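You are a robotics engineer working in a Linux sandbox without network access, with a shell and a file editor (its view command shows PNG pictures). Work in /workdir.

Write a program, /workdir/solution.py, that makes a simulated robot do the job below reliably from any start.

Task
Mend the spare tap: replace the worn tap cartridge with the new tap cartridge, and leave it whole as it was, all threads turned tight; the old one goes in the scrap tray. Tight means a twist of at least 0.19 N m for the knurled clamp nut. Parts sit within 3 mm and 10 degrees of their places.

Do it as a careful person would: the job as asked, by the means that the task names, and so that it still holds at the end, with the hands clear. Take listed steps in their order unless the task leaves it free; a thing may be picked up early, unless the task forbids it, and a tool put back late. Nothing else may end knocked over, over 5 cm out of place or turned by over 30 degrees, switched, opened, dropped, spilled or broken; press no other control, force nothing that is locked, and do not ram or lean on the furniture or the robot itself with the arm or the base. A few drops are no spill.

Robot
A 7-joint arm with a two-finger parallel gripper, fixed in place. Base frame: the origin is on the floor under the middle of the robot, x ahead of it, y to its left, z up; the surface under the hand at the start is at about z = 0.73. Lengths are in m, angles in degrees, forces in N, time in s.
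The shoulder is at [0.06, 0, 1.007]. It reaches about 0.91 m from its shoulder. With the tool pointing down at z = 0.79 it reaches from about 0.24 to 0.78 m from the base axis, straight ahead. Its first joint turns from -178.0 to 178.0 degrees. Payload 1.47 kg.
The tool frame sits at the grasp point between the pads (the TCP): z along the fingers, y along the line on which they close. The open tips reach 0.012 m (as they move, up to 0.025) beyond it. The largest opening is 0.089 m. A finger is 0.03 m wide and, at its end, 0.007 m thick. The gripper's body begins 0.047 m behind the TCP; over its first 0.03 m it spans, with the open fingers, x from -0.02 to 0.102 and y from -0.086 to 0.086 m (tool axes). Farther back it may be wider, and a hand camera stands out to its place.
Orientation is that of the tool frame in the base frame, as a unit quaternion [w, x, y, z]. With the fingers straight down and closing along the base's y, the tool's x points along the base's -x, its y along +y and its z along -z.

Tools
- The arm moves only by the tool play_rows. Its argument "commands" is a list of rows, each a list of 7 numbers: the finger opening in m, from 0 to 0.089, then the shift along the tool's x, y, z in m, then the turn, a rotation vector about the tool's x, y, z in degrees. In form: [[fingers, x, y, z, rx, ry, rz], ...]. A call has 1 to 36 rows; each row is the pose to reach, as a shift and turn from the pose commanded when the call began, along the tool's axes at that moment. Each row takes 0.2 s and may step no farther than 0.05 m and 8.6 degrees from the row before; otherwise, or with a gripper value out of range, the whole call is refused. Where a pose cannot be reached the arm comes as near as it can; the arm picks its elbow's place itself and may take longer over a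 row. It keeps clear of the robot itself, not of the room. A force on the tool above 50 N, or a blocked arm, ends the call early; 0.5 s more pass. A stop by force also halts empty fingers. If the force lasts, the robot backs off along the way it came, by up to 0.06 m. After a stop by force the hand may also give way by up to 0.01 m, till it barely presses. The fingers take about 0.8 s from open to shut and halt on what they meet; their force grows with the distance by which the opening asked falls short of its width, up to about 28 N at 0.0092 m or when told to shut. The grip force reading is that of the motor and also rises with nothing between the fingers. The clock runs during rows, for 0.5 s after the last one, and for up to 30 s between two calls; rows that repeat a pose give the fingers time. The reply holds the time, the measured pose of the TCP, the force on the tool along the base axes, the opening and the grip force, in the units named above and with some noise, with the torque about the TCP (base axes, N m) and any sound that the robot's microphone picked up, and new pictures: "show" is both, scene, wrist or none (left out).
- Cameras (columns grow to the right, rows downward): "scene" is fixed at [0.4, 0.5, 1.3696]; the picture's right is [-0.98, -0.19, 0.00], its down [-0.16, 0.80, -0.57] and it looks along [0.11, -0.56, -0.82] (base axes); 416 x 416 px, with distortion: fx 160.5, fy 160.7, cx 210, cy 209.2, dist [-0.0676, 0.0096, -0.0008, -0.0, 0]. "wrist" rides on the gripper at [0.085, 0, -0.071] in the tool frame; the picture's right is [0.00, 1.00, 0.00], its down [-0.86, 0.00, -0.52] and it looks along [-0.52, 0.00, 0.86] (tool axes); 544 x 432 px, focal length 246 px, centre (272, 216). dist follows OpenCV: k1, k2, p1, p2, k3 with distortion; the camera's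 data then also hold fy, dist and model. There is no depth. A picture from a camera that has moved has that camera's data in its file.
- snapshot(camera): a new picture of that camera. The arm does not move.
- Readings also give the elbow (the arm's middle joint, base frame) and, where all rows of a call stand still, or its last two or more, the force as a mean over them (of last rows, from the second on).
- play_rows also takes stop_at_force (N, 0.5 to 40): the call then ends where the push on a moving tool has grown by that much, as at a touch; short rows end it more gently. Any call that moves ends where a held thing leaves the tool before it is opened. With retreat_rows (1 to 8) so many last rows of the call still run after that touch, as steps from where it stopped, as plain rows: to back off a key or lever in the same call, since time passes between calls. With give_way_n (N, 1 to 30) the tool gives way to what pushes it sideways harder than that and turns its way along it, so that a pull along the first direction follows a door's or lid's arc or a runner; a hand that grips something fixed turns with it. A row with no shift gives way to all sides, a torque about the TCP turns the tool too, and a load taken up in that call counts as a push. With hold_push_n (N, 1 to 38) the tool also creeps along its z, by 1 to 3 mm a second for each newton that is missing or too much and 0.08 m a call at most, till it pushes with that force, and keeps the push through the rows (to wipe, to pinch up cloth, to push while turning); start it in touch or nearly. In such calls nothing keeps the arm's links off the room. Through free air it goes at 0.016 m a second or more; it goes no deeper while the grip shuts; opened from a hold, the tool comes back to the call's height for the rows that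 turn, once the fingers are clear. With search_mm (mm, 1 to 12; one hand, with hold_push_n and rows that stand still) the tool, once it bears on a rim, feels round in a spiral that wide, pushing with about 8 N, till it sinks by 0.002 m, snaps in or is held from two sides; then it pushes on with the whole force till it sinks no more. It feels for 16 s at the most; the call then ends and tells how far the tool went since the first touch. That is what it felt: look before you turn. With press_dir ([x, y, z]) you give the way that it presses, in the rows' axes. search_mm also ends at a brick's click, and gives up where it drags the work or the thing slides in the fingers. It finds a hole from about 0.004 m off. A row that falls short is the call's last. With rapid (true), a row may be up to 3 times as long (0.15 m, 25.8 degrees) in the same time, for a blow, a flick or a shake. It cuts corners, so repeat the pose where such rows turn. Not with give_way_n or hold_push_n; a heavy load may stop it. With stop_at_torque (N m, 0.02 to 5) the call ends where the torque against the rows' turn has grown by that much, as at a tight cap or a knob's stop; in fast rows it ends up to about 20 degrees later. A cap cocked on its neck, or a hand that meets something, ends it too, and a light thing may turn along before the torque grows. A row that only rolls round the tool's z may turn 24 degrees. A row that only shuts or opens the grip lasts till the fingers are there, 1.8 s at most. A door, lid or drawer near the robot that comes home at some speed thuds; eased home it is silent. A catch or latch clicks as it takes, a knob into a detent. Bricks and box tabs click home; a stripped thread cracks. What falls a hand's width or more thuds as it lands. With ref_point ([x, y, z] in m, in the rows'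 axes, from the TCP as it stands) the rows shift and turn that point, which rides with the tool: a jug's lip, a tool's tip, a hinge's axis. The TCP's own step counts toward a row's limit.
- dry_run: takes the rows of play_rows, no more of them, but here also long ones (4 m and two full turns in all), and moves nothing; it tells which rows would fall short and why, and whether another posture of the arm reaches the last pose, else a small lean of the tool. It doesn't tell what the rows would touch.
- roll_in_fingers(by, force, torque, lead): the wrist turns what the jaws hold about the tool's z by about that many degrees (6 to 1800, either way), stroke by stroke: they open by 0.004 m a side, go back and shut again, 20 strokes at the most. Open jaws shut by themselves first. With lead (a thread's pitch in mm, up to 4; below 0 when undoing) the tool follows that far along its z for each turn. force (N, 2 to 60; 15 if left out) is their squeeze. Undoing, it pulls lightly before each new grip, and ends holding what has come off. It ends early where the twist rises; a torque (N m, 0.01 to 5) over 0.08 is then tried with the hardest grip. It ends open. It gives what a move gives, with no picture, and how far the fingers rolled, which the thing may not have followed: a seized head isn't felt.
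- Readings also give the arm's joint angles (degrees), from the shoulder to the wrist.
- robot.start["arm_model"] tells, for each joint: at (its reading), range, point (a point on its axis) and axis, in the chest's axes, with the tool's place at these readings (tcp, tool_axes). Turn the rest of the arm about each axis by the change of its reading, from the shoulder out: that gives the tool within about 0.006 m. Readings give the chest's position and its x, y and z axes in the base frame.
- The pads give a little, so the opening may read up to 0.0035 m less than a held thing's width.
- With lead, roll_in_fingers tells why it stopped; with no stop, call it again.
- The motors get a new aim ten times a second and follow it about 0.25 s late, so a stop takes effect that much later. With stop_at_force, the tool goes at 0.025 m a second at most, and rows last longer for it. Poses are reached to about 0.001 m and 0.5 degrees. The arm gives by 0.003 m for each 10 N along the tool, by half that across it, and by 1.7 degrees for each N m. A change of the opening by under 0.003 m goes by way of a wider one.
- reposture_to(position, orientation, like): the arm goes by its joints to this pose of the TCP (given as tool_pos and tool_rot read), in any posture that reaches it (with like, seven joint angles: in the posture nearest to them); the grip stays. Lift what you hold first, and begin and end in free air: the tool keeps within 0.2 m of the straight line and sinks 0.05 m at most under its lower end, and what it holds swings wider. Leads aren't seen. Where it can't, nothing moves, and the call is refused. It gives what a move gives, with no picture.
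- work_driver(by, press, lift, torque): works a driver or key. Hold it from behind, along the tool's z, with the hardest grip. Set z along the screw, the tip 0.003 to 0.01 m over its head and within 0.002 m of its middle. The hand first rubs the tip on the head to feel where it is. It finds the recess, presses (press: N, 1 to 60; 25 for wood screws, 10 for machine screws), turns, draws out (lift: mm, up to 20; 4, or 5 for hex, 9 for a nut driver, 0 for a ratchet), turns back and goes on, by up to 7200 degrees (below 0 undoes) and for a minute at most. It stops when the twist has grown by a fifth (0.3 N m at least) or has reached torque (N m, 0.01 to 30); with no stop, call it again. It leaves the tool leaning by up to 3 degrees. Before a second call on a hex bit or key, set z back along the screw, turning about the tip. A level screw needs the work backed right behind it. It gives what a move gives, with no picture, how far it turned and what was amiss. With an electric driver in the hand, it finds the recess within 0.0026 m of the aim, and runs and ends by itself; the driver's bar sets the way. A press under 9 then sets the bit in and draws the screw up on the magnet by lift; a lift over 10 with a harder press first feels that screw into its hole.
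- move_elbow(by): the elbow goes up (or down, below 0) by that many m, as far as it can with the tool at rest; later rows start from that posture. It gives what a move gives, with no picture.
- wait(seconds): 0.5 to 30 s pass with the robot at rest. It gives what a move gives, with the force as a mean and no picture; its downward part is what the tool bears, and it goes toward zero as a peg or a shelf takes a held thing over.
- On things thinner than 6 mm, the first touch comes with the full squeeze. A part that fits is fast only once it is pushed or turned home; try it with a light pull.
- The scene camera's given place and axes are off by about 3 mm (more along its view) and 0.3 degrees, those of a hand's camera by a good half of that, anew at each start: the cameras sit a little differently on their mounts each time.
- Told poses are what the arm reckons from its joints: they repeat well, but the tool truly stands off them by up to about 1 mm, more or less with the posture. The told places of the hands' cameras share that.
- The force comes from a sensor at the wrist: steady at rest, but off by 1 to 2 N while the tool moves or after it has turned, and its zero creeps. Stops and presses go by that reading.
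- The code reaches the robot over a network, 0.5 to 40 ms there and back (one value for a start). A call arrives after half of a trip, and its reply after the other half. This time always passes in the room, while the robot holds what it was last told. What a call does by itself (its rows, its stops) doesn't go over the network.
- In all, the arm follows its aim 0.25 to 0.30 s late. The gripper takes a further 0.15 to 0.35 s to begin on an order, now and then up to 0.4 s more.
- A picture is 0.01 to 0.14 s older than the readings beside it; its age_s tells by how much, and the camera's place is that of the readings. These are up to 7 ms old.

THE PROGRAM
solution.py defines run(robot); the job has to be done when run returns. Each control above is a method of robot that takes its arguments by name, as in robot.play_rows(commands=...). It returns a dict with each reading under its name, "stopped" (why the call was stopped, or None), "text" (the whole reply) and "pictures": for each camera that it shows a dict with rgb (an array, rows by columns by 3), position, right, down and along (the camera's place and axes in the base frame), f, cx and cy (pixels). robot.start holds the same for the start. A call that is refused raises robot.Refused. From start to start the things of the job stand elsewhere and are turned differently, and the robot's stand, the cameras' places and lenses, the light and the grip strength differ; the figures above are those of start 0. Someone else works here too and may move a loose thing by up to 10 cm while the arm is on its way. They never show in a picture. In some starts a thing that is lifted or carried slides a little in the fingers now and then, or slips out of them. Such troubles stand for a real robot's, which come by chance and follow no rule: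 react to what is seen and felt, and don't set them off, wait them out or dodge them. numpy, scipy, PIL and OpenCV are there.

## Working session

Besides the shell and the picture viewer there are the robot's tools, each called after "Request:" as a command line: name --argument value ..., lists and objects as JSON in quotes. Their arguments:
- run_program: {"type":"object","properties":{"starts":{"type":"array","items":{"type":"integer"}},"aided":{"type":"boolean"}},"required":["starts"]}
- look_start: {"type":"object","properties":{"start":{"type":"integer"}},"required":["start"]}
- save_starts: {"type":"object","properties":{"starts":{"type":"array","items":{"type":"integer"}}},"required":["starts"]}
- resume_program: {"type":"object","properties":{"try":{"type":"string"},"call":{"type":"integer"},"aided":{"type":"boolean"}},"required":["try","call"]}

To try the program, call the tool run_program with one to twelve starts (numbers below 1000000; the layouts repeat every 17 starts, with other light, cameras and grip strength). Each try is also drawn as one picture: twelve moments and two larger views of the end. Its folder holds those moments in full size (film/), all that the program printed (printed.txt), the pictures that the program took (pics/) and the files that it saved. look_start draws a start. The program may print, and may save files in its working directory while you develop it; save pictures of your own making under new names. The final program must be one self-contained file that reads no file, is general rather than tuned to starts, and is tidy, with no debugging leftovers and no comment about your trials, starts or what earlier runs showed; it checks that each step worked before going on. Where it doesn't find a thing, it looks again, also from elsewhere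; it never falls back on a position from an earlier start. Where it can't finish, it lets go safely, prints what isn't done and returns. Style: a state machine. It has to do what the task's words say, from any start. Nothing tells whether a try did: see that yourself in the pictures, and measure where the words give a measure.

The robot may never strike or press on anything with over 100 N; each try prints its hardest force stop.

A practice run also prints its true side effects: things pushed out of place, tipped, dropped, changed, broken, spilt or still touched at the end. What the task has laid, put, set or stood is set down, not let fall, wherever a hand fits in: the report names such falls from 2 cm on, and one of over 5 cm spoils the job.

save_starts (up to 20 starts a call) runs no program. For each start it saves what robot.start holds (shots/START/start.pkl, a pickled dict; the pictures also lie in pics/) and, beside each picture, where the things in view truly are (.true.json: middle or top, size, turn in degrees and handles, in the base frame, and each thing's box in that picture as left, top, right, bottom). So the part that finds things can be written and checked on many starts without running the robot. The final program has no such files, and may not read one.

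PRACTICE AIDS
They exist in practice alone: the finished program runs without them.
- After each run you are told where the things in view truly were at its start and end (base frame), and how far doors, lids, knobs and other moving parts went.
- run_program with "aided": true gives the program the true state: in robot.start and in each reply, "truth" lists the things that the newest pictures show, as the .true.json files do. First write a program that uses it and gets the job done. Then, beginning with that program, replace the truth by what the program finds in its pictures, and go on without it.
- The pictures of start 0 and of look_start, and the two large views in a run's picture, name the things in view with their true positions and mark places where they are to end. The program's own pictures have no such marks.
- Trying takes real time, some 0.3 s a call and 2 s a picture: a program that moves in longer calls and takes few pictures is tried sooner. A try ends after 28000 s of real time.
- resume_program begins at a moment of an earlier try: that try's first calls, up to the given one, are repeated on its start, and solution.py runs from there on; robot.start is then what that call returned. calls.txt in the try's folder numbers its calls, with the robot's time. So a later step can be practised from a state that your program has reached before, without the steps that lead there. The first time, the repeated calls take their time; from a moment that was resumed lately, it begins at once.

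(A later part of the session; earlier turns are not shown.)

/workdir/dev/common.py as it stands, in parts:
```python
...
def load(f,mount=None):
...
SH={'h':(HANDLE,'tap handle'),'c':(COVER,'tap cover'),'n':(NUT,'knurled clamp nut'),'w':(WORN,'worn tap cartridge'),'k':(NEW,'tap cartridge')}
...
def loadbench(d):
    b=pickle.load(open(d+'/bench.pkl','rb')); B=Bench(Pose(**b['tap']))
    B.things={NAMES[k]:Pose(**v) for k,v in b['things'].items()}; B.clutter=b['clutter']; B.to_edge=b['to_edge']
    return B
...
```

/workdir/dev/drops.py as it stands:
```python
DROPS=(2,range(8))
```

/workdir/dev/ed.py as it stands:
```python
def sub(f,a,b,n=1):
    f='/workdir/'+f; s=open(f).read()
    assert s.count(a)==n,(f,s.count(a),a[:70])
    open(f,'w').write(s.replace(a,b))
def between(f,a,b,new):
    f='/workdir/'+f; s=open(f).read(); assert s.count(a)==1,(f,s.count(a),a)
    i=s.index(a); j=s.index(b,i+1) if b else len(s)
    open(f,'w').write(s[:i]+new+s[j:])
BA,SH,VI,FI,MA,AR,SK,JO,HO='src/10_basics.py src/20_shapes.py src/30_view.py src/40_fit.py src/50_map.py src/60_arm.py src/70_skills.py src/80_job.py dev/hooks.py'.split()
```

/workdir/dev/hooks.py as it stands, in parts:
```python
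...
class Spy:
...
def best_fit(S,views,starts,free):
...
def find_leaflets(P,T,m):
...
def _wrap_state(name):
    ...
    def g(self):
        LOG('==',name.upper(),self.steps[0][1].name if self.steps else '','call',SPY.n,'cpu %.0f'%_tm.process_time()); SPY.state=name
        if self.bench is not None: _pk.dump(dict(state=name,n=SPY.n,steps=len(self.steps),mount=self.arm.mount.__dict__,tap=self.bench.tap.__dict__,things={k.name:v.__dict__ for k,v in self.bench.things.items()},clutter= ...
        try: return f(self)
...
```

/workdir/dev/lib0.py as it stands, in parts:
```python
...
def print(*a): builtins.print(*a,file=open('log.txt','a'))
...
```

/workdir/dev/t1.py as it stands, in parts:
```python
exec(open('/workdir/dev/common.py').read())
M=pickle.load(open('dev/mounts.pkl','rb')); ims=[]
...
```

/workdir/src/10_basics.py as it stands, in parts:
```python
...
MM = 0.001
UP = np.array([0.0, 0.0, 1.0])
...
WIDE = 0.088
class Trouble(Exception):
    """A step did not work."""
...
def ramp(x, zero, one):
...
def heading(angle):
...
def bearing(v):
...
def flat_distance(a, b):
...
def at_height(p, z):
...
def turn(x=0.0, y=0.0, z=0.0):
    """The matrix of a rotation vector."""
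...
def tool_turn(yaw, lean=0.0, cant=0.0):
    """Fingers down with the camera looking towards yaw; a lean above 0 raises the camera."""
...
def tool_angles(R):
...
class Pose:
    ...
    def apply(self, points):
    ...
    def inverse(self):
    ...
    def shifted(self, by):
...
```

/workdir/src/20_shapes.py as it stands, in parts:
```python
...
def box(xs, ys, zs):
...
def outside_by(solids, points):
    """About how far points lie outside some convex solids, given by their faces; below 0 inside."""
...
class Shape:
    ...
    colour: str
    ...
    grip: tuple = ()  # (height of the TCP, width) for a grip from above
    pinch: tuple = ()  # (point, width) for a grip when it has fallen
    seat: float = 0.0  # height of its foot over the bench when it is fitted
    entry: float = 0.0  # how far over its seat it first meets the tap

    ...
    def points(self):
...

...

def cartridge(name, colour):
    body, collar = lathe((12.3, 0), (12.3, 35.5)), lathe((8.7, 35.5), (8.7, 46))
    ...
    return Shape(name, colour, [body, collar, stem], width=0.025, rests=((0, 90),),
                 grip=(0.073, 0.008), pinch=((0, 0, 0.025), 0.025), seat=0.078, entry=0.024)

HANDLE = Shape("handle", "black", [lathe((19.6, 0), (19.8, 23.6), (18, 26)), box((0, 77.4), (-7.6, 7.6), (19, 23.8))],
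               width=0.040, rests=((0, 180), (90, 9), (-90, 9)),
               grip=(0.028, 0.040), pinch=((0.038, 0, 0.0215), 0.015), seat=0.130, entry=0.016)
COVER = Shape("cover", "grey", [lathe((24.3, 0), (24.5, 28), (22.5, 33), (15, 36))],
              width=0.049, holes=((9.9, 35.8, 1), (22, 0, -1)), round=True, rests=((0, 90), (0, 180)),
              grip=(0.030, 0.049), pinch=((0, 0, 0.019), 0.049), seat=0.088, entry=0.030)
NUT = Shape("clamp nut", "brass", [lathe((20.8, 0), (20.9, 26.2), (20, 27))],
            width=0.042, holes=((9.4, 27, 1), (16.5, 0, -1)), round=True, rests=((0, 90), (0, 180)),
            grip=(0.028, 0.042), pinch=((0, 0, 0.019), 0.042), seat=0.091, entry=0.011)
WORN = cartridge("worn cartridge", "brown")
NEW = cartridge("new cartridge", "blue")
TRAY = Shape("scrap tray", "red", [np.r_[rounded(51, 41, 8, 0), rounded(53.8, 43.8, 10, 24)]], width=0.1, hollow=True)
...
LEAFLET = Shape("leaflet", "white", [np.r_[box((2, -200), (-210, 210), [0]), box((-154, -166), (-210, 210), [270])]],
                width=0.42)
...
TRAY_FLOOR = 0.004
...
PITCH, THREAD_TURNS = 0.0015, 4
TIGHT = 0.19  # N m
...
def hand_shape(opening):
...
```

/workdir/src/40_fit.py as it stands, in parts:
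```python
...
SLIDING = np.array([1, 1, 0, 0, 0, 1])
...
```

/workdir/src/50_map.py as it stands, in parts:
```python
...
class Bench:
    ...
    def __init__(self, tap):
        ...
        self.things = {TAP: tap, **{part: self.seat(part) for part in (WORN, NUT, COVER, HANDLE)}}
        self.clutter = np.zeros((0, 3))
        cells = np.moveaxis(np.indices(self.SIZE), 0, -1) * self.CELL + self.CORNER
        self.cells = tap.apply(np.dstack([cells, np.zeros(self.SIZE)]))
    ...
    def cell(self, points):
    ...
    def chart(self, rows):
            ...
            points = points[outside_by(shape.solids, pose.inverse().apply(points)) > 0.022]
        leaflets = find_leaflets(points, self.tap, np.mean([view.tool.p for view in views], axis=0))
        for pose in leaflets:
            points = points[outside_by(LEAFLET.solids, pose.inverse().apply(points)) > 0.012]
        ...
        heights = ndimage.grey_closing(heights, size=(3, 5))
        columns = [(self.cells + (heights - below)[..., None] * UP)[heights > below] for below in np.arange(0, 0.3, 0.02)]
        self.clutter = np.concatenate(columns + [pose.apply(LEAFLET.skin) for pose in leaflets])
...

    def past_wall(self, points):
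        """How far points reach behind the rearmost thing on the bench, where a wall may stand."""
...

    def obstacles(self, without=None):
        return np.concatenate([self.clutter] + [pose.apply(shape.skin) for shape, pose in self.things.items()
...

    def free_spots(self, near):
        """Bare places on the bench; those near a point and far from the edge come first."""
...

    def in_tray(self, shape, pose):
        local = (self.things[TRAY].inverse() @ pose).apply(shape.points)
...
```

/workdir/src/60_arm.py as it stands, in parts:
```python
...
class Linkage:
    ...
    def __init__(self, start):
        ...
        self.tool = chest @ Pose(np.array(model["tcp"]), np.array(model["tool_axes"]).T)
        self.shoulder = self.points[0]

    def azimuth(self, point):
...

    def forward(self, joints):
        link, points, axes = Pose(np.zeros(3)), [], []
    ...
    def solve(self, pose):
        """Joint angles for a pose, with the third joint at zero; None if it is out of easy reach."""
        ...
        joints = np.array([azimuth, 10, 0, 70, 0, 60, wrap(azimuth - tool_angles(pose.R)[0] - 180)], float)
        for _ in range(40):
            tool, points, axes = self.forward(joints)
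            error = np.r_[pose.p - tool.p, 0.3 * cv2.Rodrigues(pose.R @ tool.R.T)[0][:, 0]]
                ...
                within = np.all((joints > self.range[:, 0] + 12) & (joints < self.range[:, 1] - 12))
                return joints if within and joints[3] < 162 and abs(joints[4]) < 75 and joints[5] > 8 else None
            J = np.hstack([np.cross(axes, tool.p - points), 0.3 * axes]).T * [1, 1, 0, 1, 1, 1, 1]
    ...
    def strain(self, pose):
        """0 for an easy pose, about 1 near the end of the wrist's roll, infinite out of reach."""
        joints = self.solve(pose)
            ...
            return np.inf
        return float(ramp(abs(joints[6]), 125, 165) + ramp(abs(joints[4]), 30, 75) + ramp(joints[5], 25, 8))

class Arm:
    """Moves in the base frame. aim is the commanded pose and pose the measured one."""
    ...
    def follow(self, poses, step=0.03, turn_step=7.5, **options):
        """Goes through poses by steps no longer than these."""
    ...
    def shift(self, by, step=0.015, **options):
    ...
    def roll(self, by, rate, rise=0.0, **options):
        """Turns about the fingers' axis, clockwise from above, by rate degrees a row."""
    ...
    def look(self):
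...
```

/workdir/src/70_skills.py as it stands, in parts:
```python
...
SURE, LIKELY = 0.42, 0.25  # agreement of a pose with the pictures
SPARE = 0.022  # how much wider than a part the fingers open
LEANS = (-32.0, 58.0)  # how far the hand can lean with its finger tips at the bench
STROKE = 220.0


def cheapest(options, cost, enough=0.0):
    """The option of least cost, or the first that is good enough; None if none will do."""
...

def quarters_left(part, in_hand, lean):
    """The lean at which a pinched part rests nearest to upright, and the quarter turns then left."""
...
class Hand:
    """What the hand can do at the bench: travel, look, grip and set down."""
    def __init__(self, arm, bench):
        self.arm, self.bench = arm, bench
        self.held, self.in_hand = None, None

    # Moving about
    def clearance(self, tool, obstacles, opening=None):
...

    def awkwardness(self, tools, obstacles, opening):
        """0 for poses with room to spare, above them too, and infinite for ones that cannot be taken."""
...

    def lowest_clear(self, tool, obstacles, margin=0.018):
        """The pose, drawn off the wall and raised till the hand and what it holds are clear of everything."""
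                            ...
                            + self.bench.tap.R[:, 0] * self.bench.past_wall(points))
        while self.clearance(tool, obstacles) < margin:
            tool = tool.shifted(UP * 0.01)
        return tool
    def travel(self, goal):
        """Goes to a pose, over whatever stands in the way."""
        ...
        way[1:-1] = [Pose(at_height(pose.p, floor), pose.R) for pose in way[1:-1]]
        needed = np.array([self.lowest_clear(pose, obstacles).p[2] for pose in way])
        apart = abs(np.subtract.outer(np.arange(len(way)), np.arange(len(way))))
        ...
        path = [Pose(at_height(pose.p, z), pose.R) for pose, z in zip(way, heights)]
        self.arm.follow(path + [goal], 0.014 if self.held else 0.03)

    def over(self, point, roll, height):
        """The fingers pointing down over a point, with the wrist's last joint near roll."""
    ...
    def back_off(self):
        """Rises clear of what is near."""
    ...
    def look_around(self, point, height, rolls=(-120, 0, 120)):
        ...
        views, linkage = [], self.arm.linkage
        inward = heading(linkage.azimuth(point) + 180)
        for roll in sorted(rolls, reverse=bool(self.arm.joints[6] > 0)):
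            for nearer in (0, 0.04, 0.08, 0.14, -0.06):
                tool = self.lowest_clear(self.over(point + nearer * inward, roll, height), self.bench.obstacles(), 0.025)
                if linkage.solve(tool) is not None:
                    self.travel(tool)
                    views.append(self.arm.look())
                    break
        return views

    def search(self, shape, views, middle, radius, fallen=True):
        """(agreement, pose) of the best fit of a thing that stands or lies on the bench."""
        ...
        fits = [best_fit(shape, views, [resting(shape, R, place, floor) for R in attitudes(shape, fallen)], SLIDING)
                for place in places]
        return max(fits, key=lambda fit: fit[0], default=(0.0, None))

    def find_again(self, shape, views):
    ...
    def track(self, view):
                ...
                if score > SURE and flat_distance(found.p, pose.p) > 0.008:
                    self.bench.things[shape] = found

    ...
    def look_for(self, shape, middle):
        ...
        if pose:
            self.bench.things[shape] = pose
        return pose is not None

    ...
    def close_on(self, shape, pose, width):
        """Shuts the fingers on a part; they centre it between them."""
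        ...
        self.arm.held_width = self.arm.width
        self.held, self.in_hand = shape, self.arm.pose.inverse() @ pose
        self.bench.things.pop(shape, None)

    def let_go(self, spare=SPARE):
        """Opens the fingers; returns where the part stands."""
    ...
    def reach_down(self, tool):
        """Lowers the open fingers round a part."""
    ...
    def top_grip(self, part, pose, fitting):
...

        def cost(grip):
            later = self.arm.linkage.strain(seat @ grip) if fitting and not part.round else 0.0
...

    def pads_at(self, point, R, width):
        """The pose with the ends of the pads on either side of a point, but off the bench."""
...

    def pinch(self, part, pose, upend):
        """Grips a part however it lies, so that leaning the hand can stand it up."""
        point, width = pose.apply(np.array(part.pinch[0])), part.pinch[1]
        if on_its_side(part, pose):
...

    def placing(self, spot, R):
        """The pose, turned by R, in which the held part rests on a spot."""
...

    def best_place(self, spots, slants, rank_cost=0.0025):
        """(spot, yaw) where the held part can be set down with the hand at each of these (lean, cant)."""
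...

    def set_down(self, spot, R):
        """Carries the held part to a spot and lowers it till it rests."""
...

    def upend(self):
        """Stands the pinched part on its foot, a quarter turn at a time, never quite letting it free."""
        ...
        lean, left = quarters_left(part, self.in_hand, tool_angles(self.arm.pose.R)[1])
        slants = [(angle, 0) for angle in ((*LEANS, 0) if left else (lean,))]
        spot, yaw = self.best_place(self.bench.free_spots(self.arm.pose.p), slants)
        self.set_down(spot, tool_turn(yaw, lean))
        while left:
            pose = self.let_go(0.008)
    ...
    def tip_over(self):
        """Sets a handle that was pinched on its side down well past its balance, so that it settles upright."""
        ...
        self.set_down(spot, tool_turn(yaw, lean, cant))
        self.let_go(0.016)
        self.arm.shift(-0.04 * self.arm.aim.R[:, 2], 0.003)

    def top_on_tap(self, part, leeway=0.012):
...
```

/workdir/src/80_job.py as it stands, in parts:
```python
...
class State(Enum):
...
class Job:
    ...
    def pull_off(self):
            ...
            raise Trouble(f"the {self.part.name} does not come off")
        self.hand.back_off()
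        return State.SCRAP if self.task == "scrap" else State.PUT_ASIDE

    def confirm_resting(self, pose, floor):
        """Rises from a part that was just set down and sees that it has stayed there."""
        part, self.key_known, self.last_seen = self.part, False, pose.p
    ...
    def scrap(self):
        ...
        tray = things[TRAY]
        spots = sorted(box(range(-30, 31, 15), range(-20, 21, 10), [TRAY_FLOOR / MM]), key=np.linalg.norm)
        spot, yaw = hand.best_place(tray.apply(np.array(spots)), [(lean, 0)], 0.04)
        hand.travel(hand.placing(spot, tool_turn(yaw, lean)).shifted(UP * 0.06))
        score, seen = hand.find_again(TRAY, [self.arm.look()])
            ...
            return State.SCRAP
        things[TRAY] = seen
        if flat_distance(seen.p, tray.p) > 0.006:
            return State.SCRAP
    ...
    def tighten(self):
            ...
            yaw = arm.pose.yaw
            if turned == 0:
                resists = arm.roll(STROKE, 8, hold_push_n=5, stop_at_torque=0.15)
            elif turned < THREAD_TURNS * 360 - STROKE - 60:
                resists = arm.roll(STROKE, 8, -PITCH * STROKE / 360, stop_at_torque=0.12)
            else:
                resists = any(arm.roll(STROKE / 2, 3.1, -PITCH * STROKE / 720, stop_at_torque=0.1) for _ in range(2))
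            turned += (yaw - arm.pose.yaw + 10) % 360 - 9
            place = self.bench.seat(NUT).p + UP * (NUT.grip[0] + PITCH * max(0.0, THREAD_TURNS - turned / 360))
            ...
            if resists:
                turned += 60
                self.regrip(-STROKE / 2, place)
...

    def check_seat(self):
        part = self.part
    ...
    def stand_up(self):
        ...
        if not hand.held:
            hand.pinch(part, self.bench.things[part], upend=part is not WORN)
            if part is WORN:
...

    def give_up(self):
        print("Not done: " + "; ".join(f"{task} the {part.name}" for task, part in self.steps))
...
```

```bash
cd /workdir; cat > /tmp/e.py <<'E'
import sys; sys.path.insert(0,'/workdir/dev')
from ed import *
# shapes: several pinches
sub(SH,'''    pinch: tuple = ()  # (point, width) for a grip when it has fallen
''','''    pinches: tuple = ()  # (point, closing lines, width) of the grips for when it has fallen, the main one first
''')
sub(SH,'''def cartridge(name''','''ACROSS, ALONG, SIDEWAYS = [heading(angle) for angle in range(0, 180, 15)], [UP], [heading(90)]


def cartridge(name''')
sub(SH,'''                 grip=(0.073, 0.008), pinch=((0, 0, 0.025), 0.025), seat=0.078, entry=0.024)''','''                 pinches=(((0, 0, 0.025), ACROSS, 0.025), ((0, 0, 0.008), ACROSS, 0.025), ((0, 0, 0.034), ALONG, 0.068)),
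                 grip=(0.073, 0.008), seat=0.078, entry=0.024)''')
sub(SH,'''               grip=(0.028, 0.040), pinch=((0.038, 0, 0.0215), 0.015), seat''','''               pinches=(((0.038, 0, 0.0215), SIDEWAYS, 0.015), ((0.038, 0, 0.0215), ALONG, 0.005),
                        ((0, 0, 0.013), ACROSS, 0.040), ((0, 0, 0.013), ALONG, 0.026)),
               grip=(0.028, 0.040), seat''')
sub(SH,'''              grip=(0.030, 0.049), pinch=((0, 0, 0.019), 0.049), seat''','''              pinches=(((0, 0, 0.019), ACROSS, 0.049), ((0, 0, 0.018), ALONG, 0.036)),
              grip=(0.030, 0.049), seat''')
sub(SH,'''            grip=(0.028, 0.042), pinch=((0, 0, 0.019), 0.042), seat''','''            pinches=(((0, 0, 0.019), ACROSS, 0.042), ((0, 0, 0.0135), ALONG, 0.027)),
            grip=(0.028, 0.042), seat''')
# arm
sub(AR,'''        self.shoulder = self.points[0]
''','''        self.shoulder, elbow, wrist = self.points[[0, 3, 5]]
        self.span = np.linalg.norm(elbow - self.shoulder) + np.linalg.norm(wrist - elbow) - 0.004
        self.wrist = self.tool.inverse().apply(wrist)
''')
sub(AR,'''    def forward(self''','''    def within_reach(self, pose):
        """The pose, drawn towards the base if the arm would be stretched there."""
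        outward, fingers = heading(self.azimuth(pose.p)), pose.R[:, 2]
        across = np.cross(fingers, np.cross(outward, fingers))
        wrist = pose.p + self.wrist[2] * fingers - np.hypot(*self.wrist[:2]) * across / np.linalg.norm(across)
        most = np.sqrt(max(self.span ** 2 - (wrist[2] - self.shoulder[2]) ** 2, 0.1))
        return pose.shifted(-outward * max(0.0, flat_distance(wrist, self.shoulder) - most))

    def forward(self''')
sub(AR,'joints[3] < 162','36 < joints[3] < 162')
sub(AR,'''        return float(ramp(abs(joints[6]), 125, 165) + ramp(abs(joints[4]), 30, 75) + ramp(joints[5], 25, 8))''',
'''        return float(ramp(abs(joints[3:]), np.array([55, 30, 25, 125]), np.array([30, 75, 8, 165])).sum())''')
sub(AR,"about 1 near the end of the wrist's roll","about 1 with a joint near its end")
# bench
between(MA,'''    def free_spots''','''    def in_tray''','''    def cluttered(self, shape, pose):
        """Whether a thing at this pose would be in the middle of something else that was seen on the bench."""
        return np.sum(outside_by(shape.solids, pose.inverse().apply(self.clutter)) < -0.004) > 2

    def note(self, shape, pose):
        """Records where a thing was found. What had been mapped in that very place was the thing itself."""
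        if self.cluttered(shape, pose):
            self.clutter = self.clutter[outside_by(shape.solids, pose.inverse().apply(self.clutter)) > 0.02]
        self.things[shape] = pose

    def free_spots(self, near):
        """(cost, place) of bare places on the bench; it is cheap to be near a point and far from the edge."""
        spots = self.cells[::2, ::2][self.to_edge[::2, ::2] > 0.055]
        spots = spots[cKDTree(self.obstacles()[:, :2]).query(spots[:, :2])[0] > 0.05]
        costs = 4 * np.linalg.norm(spots[:, :2] - near[:2], axis=1) + 0.5 * ramp(self.to_edge[self.cell(spots)], 0.12, 0.05)
        return list(zip(costs, spots))

    def tray_spots(self):
        """(cost, place) of places in the tray; its middle is cheapest."""
        spots = box(range(-30, 31, 15), range(-20, 21, 10), [TRAY_FLOOR / MM])
        return list(zip(40 * np.linalg.norm(spots[:, :2], axis=1), self.things[TRAY].apply(spots)))

''')
sub(MA,'''        self.clutter = np.zeros((0, 3))
''','''        self.clutter, self.leaflets = np.zeros((0, 3)), []
''')
sub(MA,'''        leaflets = find_leaflets(points, self.tap, np.mean([view.tool.p for view in views], axis=0))
        for pose in leaflets:''','''        self.leaflets = find_leaflets(points, self.tap, np.mean([view.tool.p for view in views], axis=0))
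        for pose in self.leaflets:''')
between(MA,'''        columns = [''','''    def past_wall''','''        self.clutter = np.concatenate([(self.cells + (heights - below)[..., None] * UP)[heights > below]
                                       for below in np.arange(0, 0.3, 0.015)])
        self.wall = min(self.wall, self.tap.inverse().apply(self.known_points())[:, 0].min() + 0.015)

''')
between(MA,'''    def obstacles''','''    def gap''','''    def known_points(self, without=None):
        known = list(self.things.items()) + [(LEAFLET, pose) for pose in self.leaflets]
        return np.concatenate([pose.apply(shape.skin) for shape, pose in known if shape is not without])

    def obstacles(self, without=None):
        return np.r_[self.clutter, self.known_points(without)]

''')
sub(HO,'clutter=self.bench.clutter,','clutter=self.bench.clutter,wall=self.bench.wall,leaflets=[p.__dict__ for p in self.bench.leaflets],')
sub('dev/common.py',"B.clutter=b['clutter'];","B.clutter=b['clutter']; B.wall=b.get('wall',-0.27); B.leaflets=[Pose(**v) for v in b.get('leaflets',[])];")
# skills
between(SK,'def cheapest','def quarters_left','''def cheapest(options, extra, limit=CRAMPED):
    """Of (cost, option) pairs, the option that costs least with its extra cost; None if none is under the limit."""
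    best = None
    for cost, option in sorted(options, key=lambda pair: pair[0]):
        if cost > limit - 0.05:
            break
        cost += extra(option, limit - cost)
        if cost < limit:
            best, limit = option, cost
    return best


''')
sub(SK,'''STROKE = 220.0
''','''STROKE = 220.0  # how far the wrist rolls for each grip on the nut
CRAMPED = 12.0  # awkwardness of a pose in which the hand may graze something
''')
between(SK,'''    def awkwardness''','''    def lowest_clear''','''    def awkwardness(self, tools, obstacles, opening, limit):
        """0 for poses with room to spare, above them too; infinite where that cost would pass the limit."""
        cost, linkage = 0.0, self.arm.linkage
        for tool in tools:
            gap = min(self.clearance(tool.shifted(UP * rise), obstacles, opening) for rise in (0, 0.025, 0.05))
            cost += 3 * ramp(gap, 0.022, 0) ** 2 + CRAMPED * (gap < 0.001) * (1 - gap / 0.003)
            if cost > limit or self.bench.past_wall(tool.apply(hand_shape(round(opening, 3)).points)):
                return np.inf
        for tool in tools:
            cost += max(linkage.strain(tool.shifted(UP * rise)) for rise in (0, 0.06))
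            if cost > limit:
                return np.inf
            if tool.tilt < 170:
                forearm = linkage.forearm(tool)
                if min(cKDTree(forearm).query(obstacles)[0].min(), forearm[:, 2].min() - self.bench.z) < 0.075:
                    return np.inf
        return cost

''')
sub(SK,'''        while self.clearance(tool, obstacles) < margin:
            tool = tool.shifted(UP * 0.01)''','''        while self.clearance(tool, obstacles) < margin:
            tool = self.arm.linkage.within_reach(tool.shifted(UP * 0.01))''')
between(SK,'''        needed = np.array([''','''        self.arm.follow(path''','''        way = [self.lowest_clear(pose, obstacles) for pose in way]
        apart = abs(np.subtract.outer(np.arange(len(way)), np.arange(len(way))))
        heights = (np.array([pose.p[2] for pose in way]) - 0.03 * np.maximum(apart - 1, 0)).max(axis=1)
        path = [self.arm.linkage.within_reach(Pose(at_height(pose.p, z), pose.R)) for pose, z in zip(way, heights)]
''')
between(SK,'''        inward = heading(linkage''','''    def search''','''        for roll in sorted(rolls, reverse=bool(self.arm.joints[6] > 0)):
            tool = linkage.within_reach(self.over(point, roll, height + 0.06)).shifted(UP * -0.06)
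            tool = self.lowest_clear(tool, self.bench.obstacles(), 0.025)
            if linkage.solve(tool) is not None:
                self.travel(tool)
                views.append(self.arm.look())
        return views

''')
sub(SK,'''                for place in places]
        return max(fits''','''                for place in places]
        fits = [(score, pose) for score, pose in fits if score > SURE or (pose and not self.bench.cluttered(shape, pose))]
        return max(fits''')
sub(SK,'''                    self.bench.things[shape] = found''','''                    self.bench.note(shape, found)''')
sub(SK,'''            self.bench.things[shape] = pose
        return pose is not None''','''            self.bench.note(shape, pose)
        return pose is not None''')
between(SK,'''        def cost(grip):''','''    def pads_at''','''        def extra(grip, limit):
            later = self.arm.linkage.strain(seat @ grip) if fitting and not part.round else 0.0
            return later + self.awkwardness([pose @ grip], obstacles, part.grip[1] + SPARE, limit)

        return cheapest([(0.0, Pose(UP * part.grip[0], tool_turn(yaw))) for yaw in yaws], extra)

''')
between(SK,'''    def pinch(self''','''    def placing''','''    def pinch_options(self, part, pose):
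        """(cost, (tool pose, pinch, opening)) of the grips on a part as it lies; those that can stand it up are cheap."""
        for pinch in part.pinches:
            point, lines, width = pinch
            for line in np.r_[lines, np.negative(lines)] @ pose.R.T:
                cant = np.degrees(np.arcsin(np.clip(line[2], -1, 1)))
                for lean in (*LEANS, -16, 0, 20, 40) * int(abs(cant) < (16 if lines is ACROSS else 40)):
                    R = turn(z=bearing(line) - 90) @ turn(x=cant) @ tool_turn(0, lean)
                    tool = self.pads_at(pose.apply(np.array(point)), R, width)
                    cost = abs(lean) / 200 + abs(cant) / 15
                    if part is not WORN and pose.tilt > 30:
                        regrips = 0 if lines is ALONG else abs(quarters_left(part, tool.inverse() @ pose, lean)[1])
                        cost += 0.4 * regrips if pinch[0] == part.pinches[0][0] else 3.5
                    for spare in (SPARE, 0.01):
                        yield cost + (lines is ALONG) + 0.5 * (spare < SPARE), (tool, pinch, min(width + spare, WIDE))

    def pinch(self, part, pose):
        """Grips a part with the ends of the pads, however it lies."""
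        obstacles, own = self.bench.obstacles(part), pose.apply(part.skin)

        def extra(option, limit):
            tool, _, opening = option
            if min(self.clearance(tool.shifted(UP * rise), own, opening) for rise in (0, 0.015)) < 0.001:
                return np.inf
            return self.awkwardness([tool], obstacles, opening, limit)

        choice = cheapest(self.pinch_options(part, pose), extra, 4 * CRAMPED)
        if choice is None:
            raise Trouble(f"there is no room to grip the {part.name}")
        tool, pinch, opening = choice
        self.arm.grip(opening)
        self.travel(tool.shifted(UP * 0.05))
        score, seen = best_fit(part, [self.arm.look()], [pose], SLIDING)
        if seen and (score < 0.8 * LIKELY or flat_distance(seen.apply(part.middle), pose.apply(part.middle)) > 0.006):
            raise Trouble(f"the {part.name} is no longer where it was seen")
        self.reach_down(tool)
        self.close_on(part, pose, pinch[2])
        self.pinched = pinch

''')
sub(SK,'''        self.held, self.in_hand = None, None
''','''        self.held = self.in_hand = self.pinched = None
''')
sub(SK,'''        self.held, self.in_hand = shape, self.arm.pose.inverse() @ pose
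''','''        self.held, self.in_hand, self.pinched = shape, self.arm.pose.inverse() @ pose, None
''')
between(SK,'''    def best_place''','''    def set_down''','''    def best_place(self, spots, slants):
        """(spot, yaw) where the held part can be set down, in easy reach, with the hand at each (lean, cant)."""
        obstacles, now = self.bench.obstacles(), tool_angles(self.arm.aim.R)[0]
        options = [(cost + ramp(flat_distance(spot, self.arm.linkage.shoulder), 0.55, 0.7) + abs(change) / 2000,
                    (spot, now + change)) for cost, spot in spots for change in range(-160, 181, 20)]

        def extra(option, limit):
            tools = [self.placing(option[0], tool_turn(option[1], *slant)) for slant in slants]
            return self.awkwardness(tools, obstacles, min(self.arm.width + SPARE, WIDE), limit)

        choice = cheapest(options, extra)
        if choice is None:
            raise Trouble(f"there is no room to put the {self.held.name} down")
        return choice

''')
between(SK,'''    def upend''','''        slants = [''','''    def put_right(self):
        """Puts the held part on a free spot: on its foot if the grip allows, or else as it is held."""
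        part, (_, lean, cant) = self.held, tool_angles(self.arm.pose.R)
        if self.pinched is HANDLE.pinches[1]:
            return self.tip_over()
        if abs(self.in_hand.R[1, 2]) < 0.3:
            nearest, left = quarters_left(part, self.in_hand, lean)
            if not left or self.pinched is part.pinches[0]:
                return self.upend(nearest, left)
        spot, yaw = self.best_place(self.bench.free_spots(self.arm.pose.p), [(lean, cant), (0, 0)])
        self.set_down(spot, tool_turn(yaw, lean, cant))
        return self.let_go(0.012)

    def upend(self, lean, left):
        """Stands the pinched part on its foot, a quarter turn at a time, never quite letting it free."""
        part, (middle, _, width) = self.held, self.held.pinches[0]
''')
sub(SK,'''((*LEANS, 0) if left else (lean,))''','''((*LEANS, 0) if left else (lean, 0))''')
sub(SK,'pose.apply(np.array(part.pinch[0]))','pose.apply(np.array(middle))')
sub(SK,'''            self.set_down(spot, tool_turn(yaw, lean))
        self.let_go()''','''            self.set_down(spot, tool_turn(yaw, lean))
        return self.let_go()''')
sub(SK,'''        self.let_go(0.016)
        self.arm.shift(-0.04 * self.arm.aim.R[:, 2], 0.003)
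''','''        pose = self.let_go(0.016)
        self.arm.shift(-0.04 * self.arm.aim.R[:, 2], 0.003)
        return pose
''')
# job
between(JO,'''        spots = sorted(box(''','''        hand.travel(hand.placing''','''        spot, yaw = hand.best_place(self.bench.tray_spots(), [(lean, 0)])
''')
sub(JO,'        things[TRAY] = seen\n','        self.bench.note(TRAY, seen)\n')
between(JO,'''            hand.pinch(part, self''','''    def give_up''','''            hand.pinch(part, self.bench.things[part])
        if part is WORN and self.failed_in is not State.SCRAP:
            return State.SCRAP
        self.failed_in = None
        return self.confirm_resting(hand.put_right(), self.bench.z)

''')
sub(JO,'''        self.hand.back_off()
        if self.hand.held:
            return State.STAND_UP
''','''        self.hand.back_off()
        if self.hand.held:
            return State.STAND_UP
        self.failed_in = None
''')
between(JO,'''            if turned == 0:''','''            turned +=''','''            if turned == 0:
                resists = arm.roll(STROKE, 8, hold_push_n=5, stop_at_torque=0.22)
            elif turned < THREAD_TURNS * 360 - STROKE - 60:
                resists = arm.roll(STROKE, 8, -PITCH * STROKE / 360, stop_at_torque=0.2)
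            else:
                resists = any(arm.roll(STROKE / 2, 3.1, -PITCH * STROKE / 720, stop_at_torque=0.17) for _ in range(2))
''') if False else None
sub(JO,'hold_push_n=5, stop_at_torque=0.15','hold_push_n=5, stop_at_torque=0.22')
sub(JO,'/ 360, stop_at_torque=0.12','/ 360, stop_at_torque=0.2')
sub(JO,'/ 720, stop_at_torque=0.1)','/ 720, stop_at_torque=0.17)')
sub(JO,'turned += 60','turned += 30')
between(JO,'''        for _ in range(40):
            self.arm.roll(2.5''','''    def check_seat''','''        if not self.arm.roll(30, 1.0, stop_at_torque=TIGHT):
            return False
        for _ in range(20):
            self.arm.roll(1.2, 1.2)
            if self.arm.twist - zero > 1.9 * TIGHT:
                return True
        return self.arm.twist - zero > 1.5 * TIGHT

''')
E
python /tmp/e.py; dev/build dev/hooks.py dev/drops.py
cat > dev/fake.py <<'E'
from common import *
class FakeRobot:
    def __init__(s,f=None):
        s.start=pickle.load(open('/workdir/shots/0/start.pkl','rb'))
        if f: s.start={**s.start,**pickle.load(open(f,'rb'))}
class Got(Exception): pass
def fake(d):
    arm=Arm(FakeRobot(sorted(glob.glob(d+'/v*.pkl'))[-1])); B=loadbench(d); H=Hand(arm,B)
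    arm.grip=lambda o:setattr(arm,'width',o)
    def tr(g): raise Got(g)
    H.travel=tr
    return H
E
cat > /tmp/a.py <<'E'
import sys; sys.path.insert(0,'dev')
from fake import *
for s,S in ((3,COVER),(7,NEW),(12,HANDLE),(9,NUT)):
    H=fake(f'runs/018_start{s}'); t=time.time(); P=H.bench.things.get(S) or Pose(np.array([.373,.685,.73]))
    try: H.pinch(S,P)
    except Got as g:
        T=g.args[0].shifted(-UP*.05); print(s,P.p,P.tilt,T.p,tool_angles(T.R),H.arm.width,H.clearance(T,H.bench.obstacles(S)),time.time()-t)
        H.held=S; H.in_hand=T.inverse()@P; H.bench.things.pop(S,None); H.arm.aim=T; t=time.time(); H.arm.width-=.015
        print('   ',H.best_place(H.bench.free_spots(T.p),[tuple(tool_angles(T.R)[1:]),(0,0)]),time.time()-t); t=time.time()
        print('   ',H.best_place(H.bench.free_spots(T.p),[(-32,0),(58,0),(0,0)]),time.time()-t)
    except Trouble as e: print(s,e,time.time()-t)
E
python /tmp/a.py; dev/lg 018_start12 272 345 0.33 | grep -v 'centre_on\|look_around\|look_for/grip' | cut -c1-150
```

```text
3 [0.4884 0.0148 0.7544] 90.0 [0.5089 0.0172 0.7708] [-112.9394  -32.        0.    ] 0.057999999999999996 0.011387608590666648 0.8221454620361328
    (array([0.5047, 0.0507, 0.7299]), np.float64(-92.93939205821172)) 0.4810147285461426
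    (array([0.4649, 0.1707, 0.7299]), np.float64(-232.93939205821172)) 4.7613866329193115
7 [0.507  0.3382 0.7423] 90.0 [0.4869 0.3382 0.7637] [169.9782 -15.441  -15.5757] 0.035 0.001190094742920672 0.8504998683929443
    (array([0.4653, 0.2609, 0.73  ]), np.float64(329.9782443997701)) 0.3064279556274414
    (array([0.5854, 0.0409, 0.73  ]), np.float64(89.97824439977015)) 17.419935941696167
12 [0.5729 0.5669 0.7298] 0.0 [0.5401 0.5364 0.7701] [-137.0477   20.        0.    ] 0.037 0.03 1.3042900562286377
    (array([0.5056, 0.4505, 0.7298]), np.float64(-197.04768709367767)) 0.2946155071258545
    (array([0.5058, 0.4905, 0.7298]), np.float64(-217.04768709367767)) 18.687909841537476
9 [0.373 0.685 0.73 ] 0.0 [0.373  0.6786 0.7665] [-90.  20.   0.] 0.064 0.03 2.385241746902466
    (array([0.365 , 0.6311, 0.7297]), np.float64(-50.0)) 16.375234127044678
    (array([0.4245, 0.251 , 0.7297]), np.float64(-70.0)) 27.27480721473694
      fit 0.53 clamp nut 407.2 289.1 750.7 yaw -134 tilt 90 | err 0.2 0.1 -0.3 yaw -180 tt 92 free 3 0.5s
      fit 0.53 clamp nut 407.2 289.1 750.7 yaw -134 tilt 90 | err 0.2 0.1 -0.3 yaw -180 tt 92 free 3 0.5s
== STAND_UP clamp nut call 273 cpu 45
274 stand_up/pinch/grip t512 408.2 289.1 845.0 a -21 -0 0 F 0.1 0.6 -0.9 T -0.01 w64.0 J 13 130 -2 42 -117
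275 stand_up/pinch/travel t517 403.6 285.3 819.2 a -134 -0 -0 F 0.0 -0.3 0.0 T 0.01 w64.0 J 0 132 0 38 -6
276 stand_up/pinch/reach_down/feel t520 403.9 285.2 769.6 a -134 -0 -0 F -0.4 0.0 0.2 T 0.01 w64.0 J 0 133 0 30 -6
277 stand_up/pinch/close_on/grip t521 403.8 285.2 769.6 a -134 -0 -0 F -0.3 0.1 0.3 T 0.0 w41.1 J 0 133 0 30 -6
278 stand_up/upend/set_down/travel t554 482.5 533.2 794.7 a 146 -0 0 F 0.1 -0.3 -0.6 T -0.01 w41.1 J -5 64 5 61 82
279 stand_up/upend/set_down/feel t557 482.4 533.7 769.5 a 146 -0 0 F 0.0 0.4 0.3 T 0.0 w41.1 J -5 65 5 59 82 row 16: TOUCH
280 stand_up/upend/let_go/grip t558 482.3 533.7 769.5 a 146 -0 0 F 0.0 0.0 0.0 T 0.0 w49.7 J -5 65 5 59 82
281 stand_up/upend t563 468.8 542.7 763.4 a 146 58 0 F -1.2 0.3 -0.1 T 0.06 w49.7 J -32 46 -24 76 113
282 stand_up/upend/close_on/grip t564 468.9 542.4 762.3 a 146 58 -0 F -1.0 0.4 -0.1 T 0.03 w41.1 J -32 45 -24 76 113
283 stand_up/upend/set_down/travel t568 495.1 523.5 789.4 a 146 -32 0 F 1.0 0.5 -0.8 T 0.09 w41.1 J 8 49 24 76 66
284 stand_up/upend/set_down/feel t570 494.7 523.7 775.7 a 146 -32 -0 F -0.2 0.3 0.0 T 0.0 w41.1 J 8 49 24 74 66 row 9: TOUCH
285 stand_up/upend/let_go/grip t572 494.7 523.7 775.7 a 146 -32 -0 F -0.3 0.1 0.1 T -0.01 w62.4 J 8 49 24 74 66
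286 stand_up/confirm_resting t573 495.2 523.7 821.0 a 146 -32 -0 F -0.2 -0.4 0.1 T -0.04 w62.4 J 8 49 23 78 68
      fit 0.33 clamp nut 477.8 532.4 743.3 yaw 137 tilt 0 | err -5.2 2.4 -4.7 yaw 154 tt 15 free 3 0.0s
== LOCATE clamp nut call 287 cpu 70
      fit 0.47 clamp nut 481.2 529.9 743.3 yaw -22 tilt 0 | err -1.8 -0.1 -4.7 yaw -5 tt 15 free 3 0.4s
      fit 0.39 clamp nut 482.0 530.0 743.3 yaw -172 tilt 180 | err -1.0 -0.0 -4.7 yaw -155 tt 15 free 3 0.4s
      fit 0.63 clamp nut 483.9 530.2 748.3 yaw 149 tilt 17 | err 0.9 0.2 0.3 yaw 166 tt 15 free 6 2.8s
== STAND_UP clamp nut call 300 cpu 77
301 stand_up/pinch/grip t606 481.5 529.6 844.8 a 112 -0 0 F -0.5 -0.3 -0.6 T 0.01 w63.7 J -14 64 12 66 113
302 stand_up/pinch/travel t609 483.0 530.1 822.4 a 177 -0 0 F -0.8 -0.6 0.0 T 0.01 w63.7 J -2 65 2 64 53
307 stand_up/pinch/reach_down/feel t615 482.3 530.5 772.4 a 177 -0 0 F 0.2 0.4 0.2 T 0.0 w63.7 J -2 66 2 58 53
308 stand_up/pinch/close_on/grip t617 482.3 530.5 772.5 a 177 -0 0 F 0.3 0.2 0.1 T 0.0 w40.8 J -2 66 2 58 53
309 stand_up/upend/set_down/travel t619 510.3 546.7 791.8 a 137 -17 0 F 0.5 0.3 -1.0 T 0.02 w40.8 J 0 48 18 69 82
310 stand_up/upend/set_down/feel t621 510.2 547.0 783.2 a 137 -17 -0 F -0.2 0.1 0.5 T 0.01 w40.8 J 0 49 18 67 81 row 7: TOUCH
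!! Trouble the clamp nut did not come to rest where it should
== RECOVER clamp nut call 310 cpu 77
311 recover/rest t624 510.2 547.0 783.2 a 137 -17 -0 F -0.3 0.1 0.1 T 0.0 w40.8 J 0 49 18 67 81
312 recover/back_off t625 510.7 546.8 794.0 a 137 -17 -0 F -0.4 -0.1 -0.5 T -0.01 w40.8 J 0 49 18 68 81
== STAND_UP clamp nut call 312 cpu 77
313 stand_up/upend/set_down/travel t626 510.7 547.1 792.4 a 137 -17 0 F 0.0 0.1 -0.5 T 0.01 w40.8 J 0 47 18 69 82
314 stand_up/upend/set_down/feel t628 510.4 547.3 782.4 a 137 -17 0 F -0.4 -0.1 0.4 T -0.01 w40.8 J 0 48 18 68 82 row 8: TOUCH
315 stand_up/upend/let_go/grip t629 510.4 547.3 782.4 a 137 -17 0 F -0.2 -0.2 0.1 T -0.01 w62.4 J 0 48 18 68 82
316 stand_up/confirm_resting t631 510.6 545.9 827.4 a 137 -17 0 F 0.0 0.0 0.1 T 0.0 w62.4 J 0 46 17 73 83
      fit 0.34 clamp nut 498.3 555.6 743.3 yaw 108 tilt 0 | err -5.7 3.6 -6.7 yaw 165 tt 21 free 3 0.0s
== LOCATE clamp nut call 317 cpu 77
      fit 0.40 clamp nut 502.3 554.9 743.3 yaw 7 tilt 0 | err -1.7 2.9 -6.7 yaw 64 tt 21 free 3 0.4s
      fit 0.33 clamp nut 502.6 554.1 743.3 yaw -178 tilt 180 | err -1.4 2.1 -6.7 yaw -121 tt 21 free 3 0.4s
      fit 0.64 clamp nut 503.9 552.6 748.8 yaw 125 tilt 21 | err -0.1 0.6 -1.2 yaw -178 tt 21 free 6 2.4s
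== STAND_UP clamp nut call 330 cpu 84
331 stand_up/pinch/grip t663 502.7 554.2 844.6 a 111 -0 0 F -0.2 0.0 -0.3 T 0.0 w63.7 J -22 43 20 76 113
332 stand_up/pinch/travel t669 502.5 553.3 821.7 a -80 0 -0 F -0.3 0.4 -0.6 T 0.0 w63.7 J 1 46 0 72 -48
333 stand_up/pinch/travel t671 502.4 553.0 822.7 a -33 0 -0 F -0.5 1.0 -0.9 T -0.02 w63.7 J 8 46 -8 72 -92
338 stand_up/pinch/reach_down/feel t677 501.6 554.2 772.8 a -33 0 0 F 0.2 0.1 0.2 T 0.0 w63.7 J 8 48 -8 67 -92
339 stand_up/pinch/close_on/grip t679 501.6 554.0 772.4 a -33 0 -0 F 0.1 0.2 0.4 T 0.01 w42.4 J 8 48 -8 66 -92
340 stand_up/upend/set_down/travel t681 511.7 546.3 790.7 a -34 22 -0 F 0.6 0.6 -1.5 T 0.04 w42.4 J 19 26 2 82 -102
341 stand_up/upend/set_down/feel t684 511.6 546.6 765.6 a -33 22 0 F 0.1 -0.3 0.2 T -0.03 w42.4 J 18 28 2 79 -103 row 16: TOUCH
342 stand_up/upend/let_go/grip t686 511.6 546.6 765.6 a -33 22 0 F 0.0 -0.2 0.2 T -0.01 w64.5 J 18 28 2 79 -103
343 stand_up/confirm_resting t687 511.3 545.7 811.3 a -33 22 0 F 0.1 -0.6 0.1 T -0.03 w64.5 J 19 26 2 83 -102
      fit 0.61 clamp nut 507.0 550.0 743.3 yaw 147 tilt 0 | err 0.0 -0.0 0.3 yaw -155 tt 0 free 3 0.0s
== PICK_UP clamp nut call 344 cpu 84
345 pick_up/grip t688 510.9 545.6 810.4 a -33 22 0 F -0.3 -0.2 0.2 T -0.02 w64.5 J 19 26 2 83 -102
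```

```bash
cd /workdir; ls; wc -l src/*
```

```text
dev
pics
runs
shots
solution.py
src
start0
  101 src/10_basics.py
  143 src/20_shapes.py
   91 src/30_view.py
  223 src/40_fit.py
  160 src/50_map.py
  186 src/60_arm.py
  331 src/70_skills.py
  405 src/80_job.py
 1640 total
```

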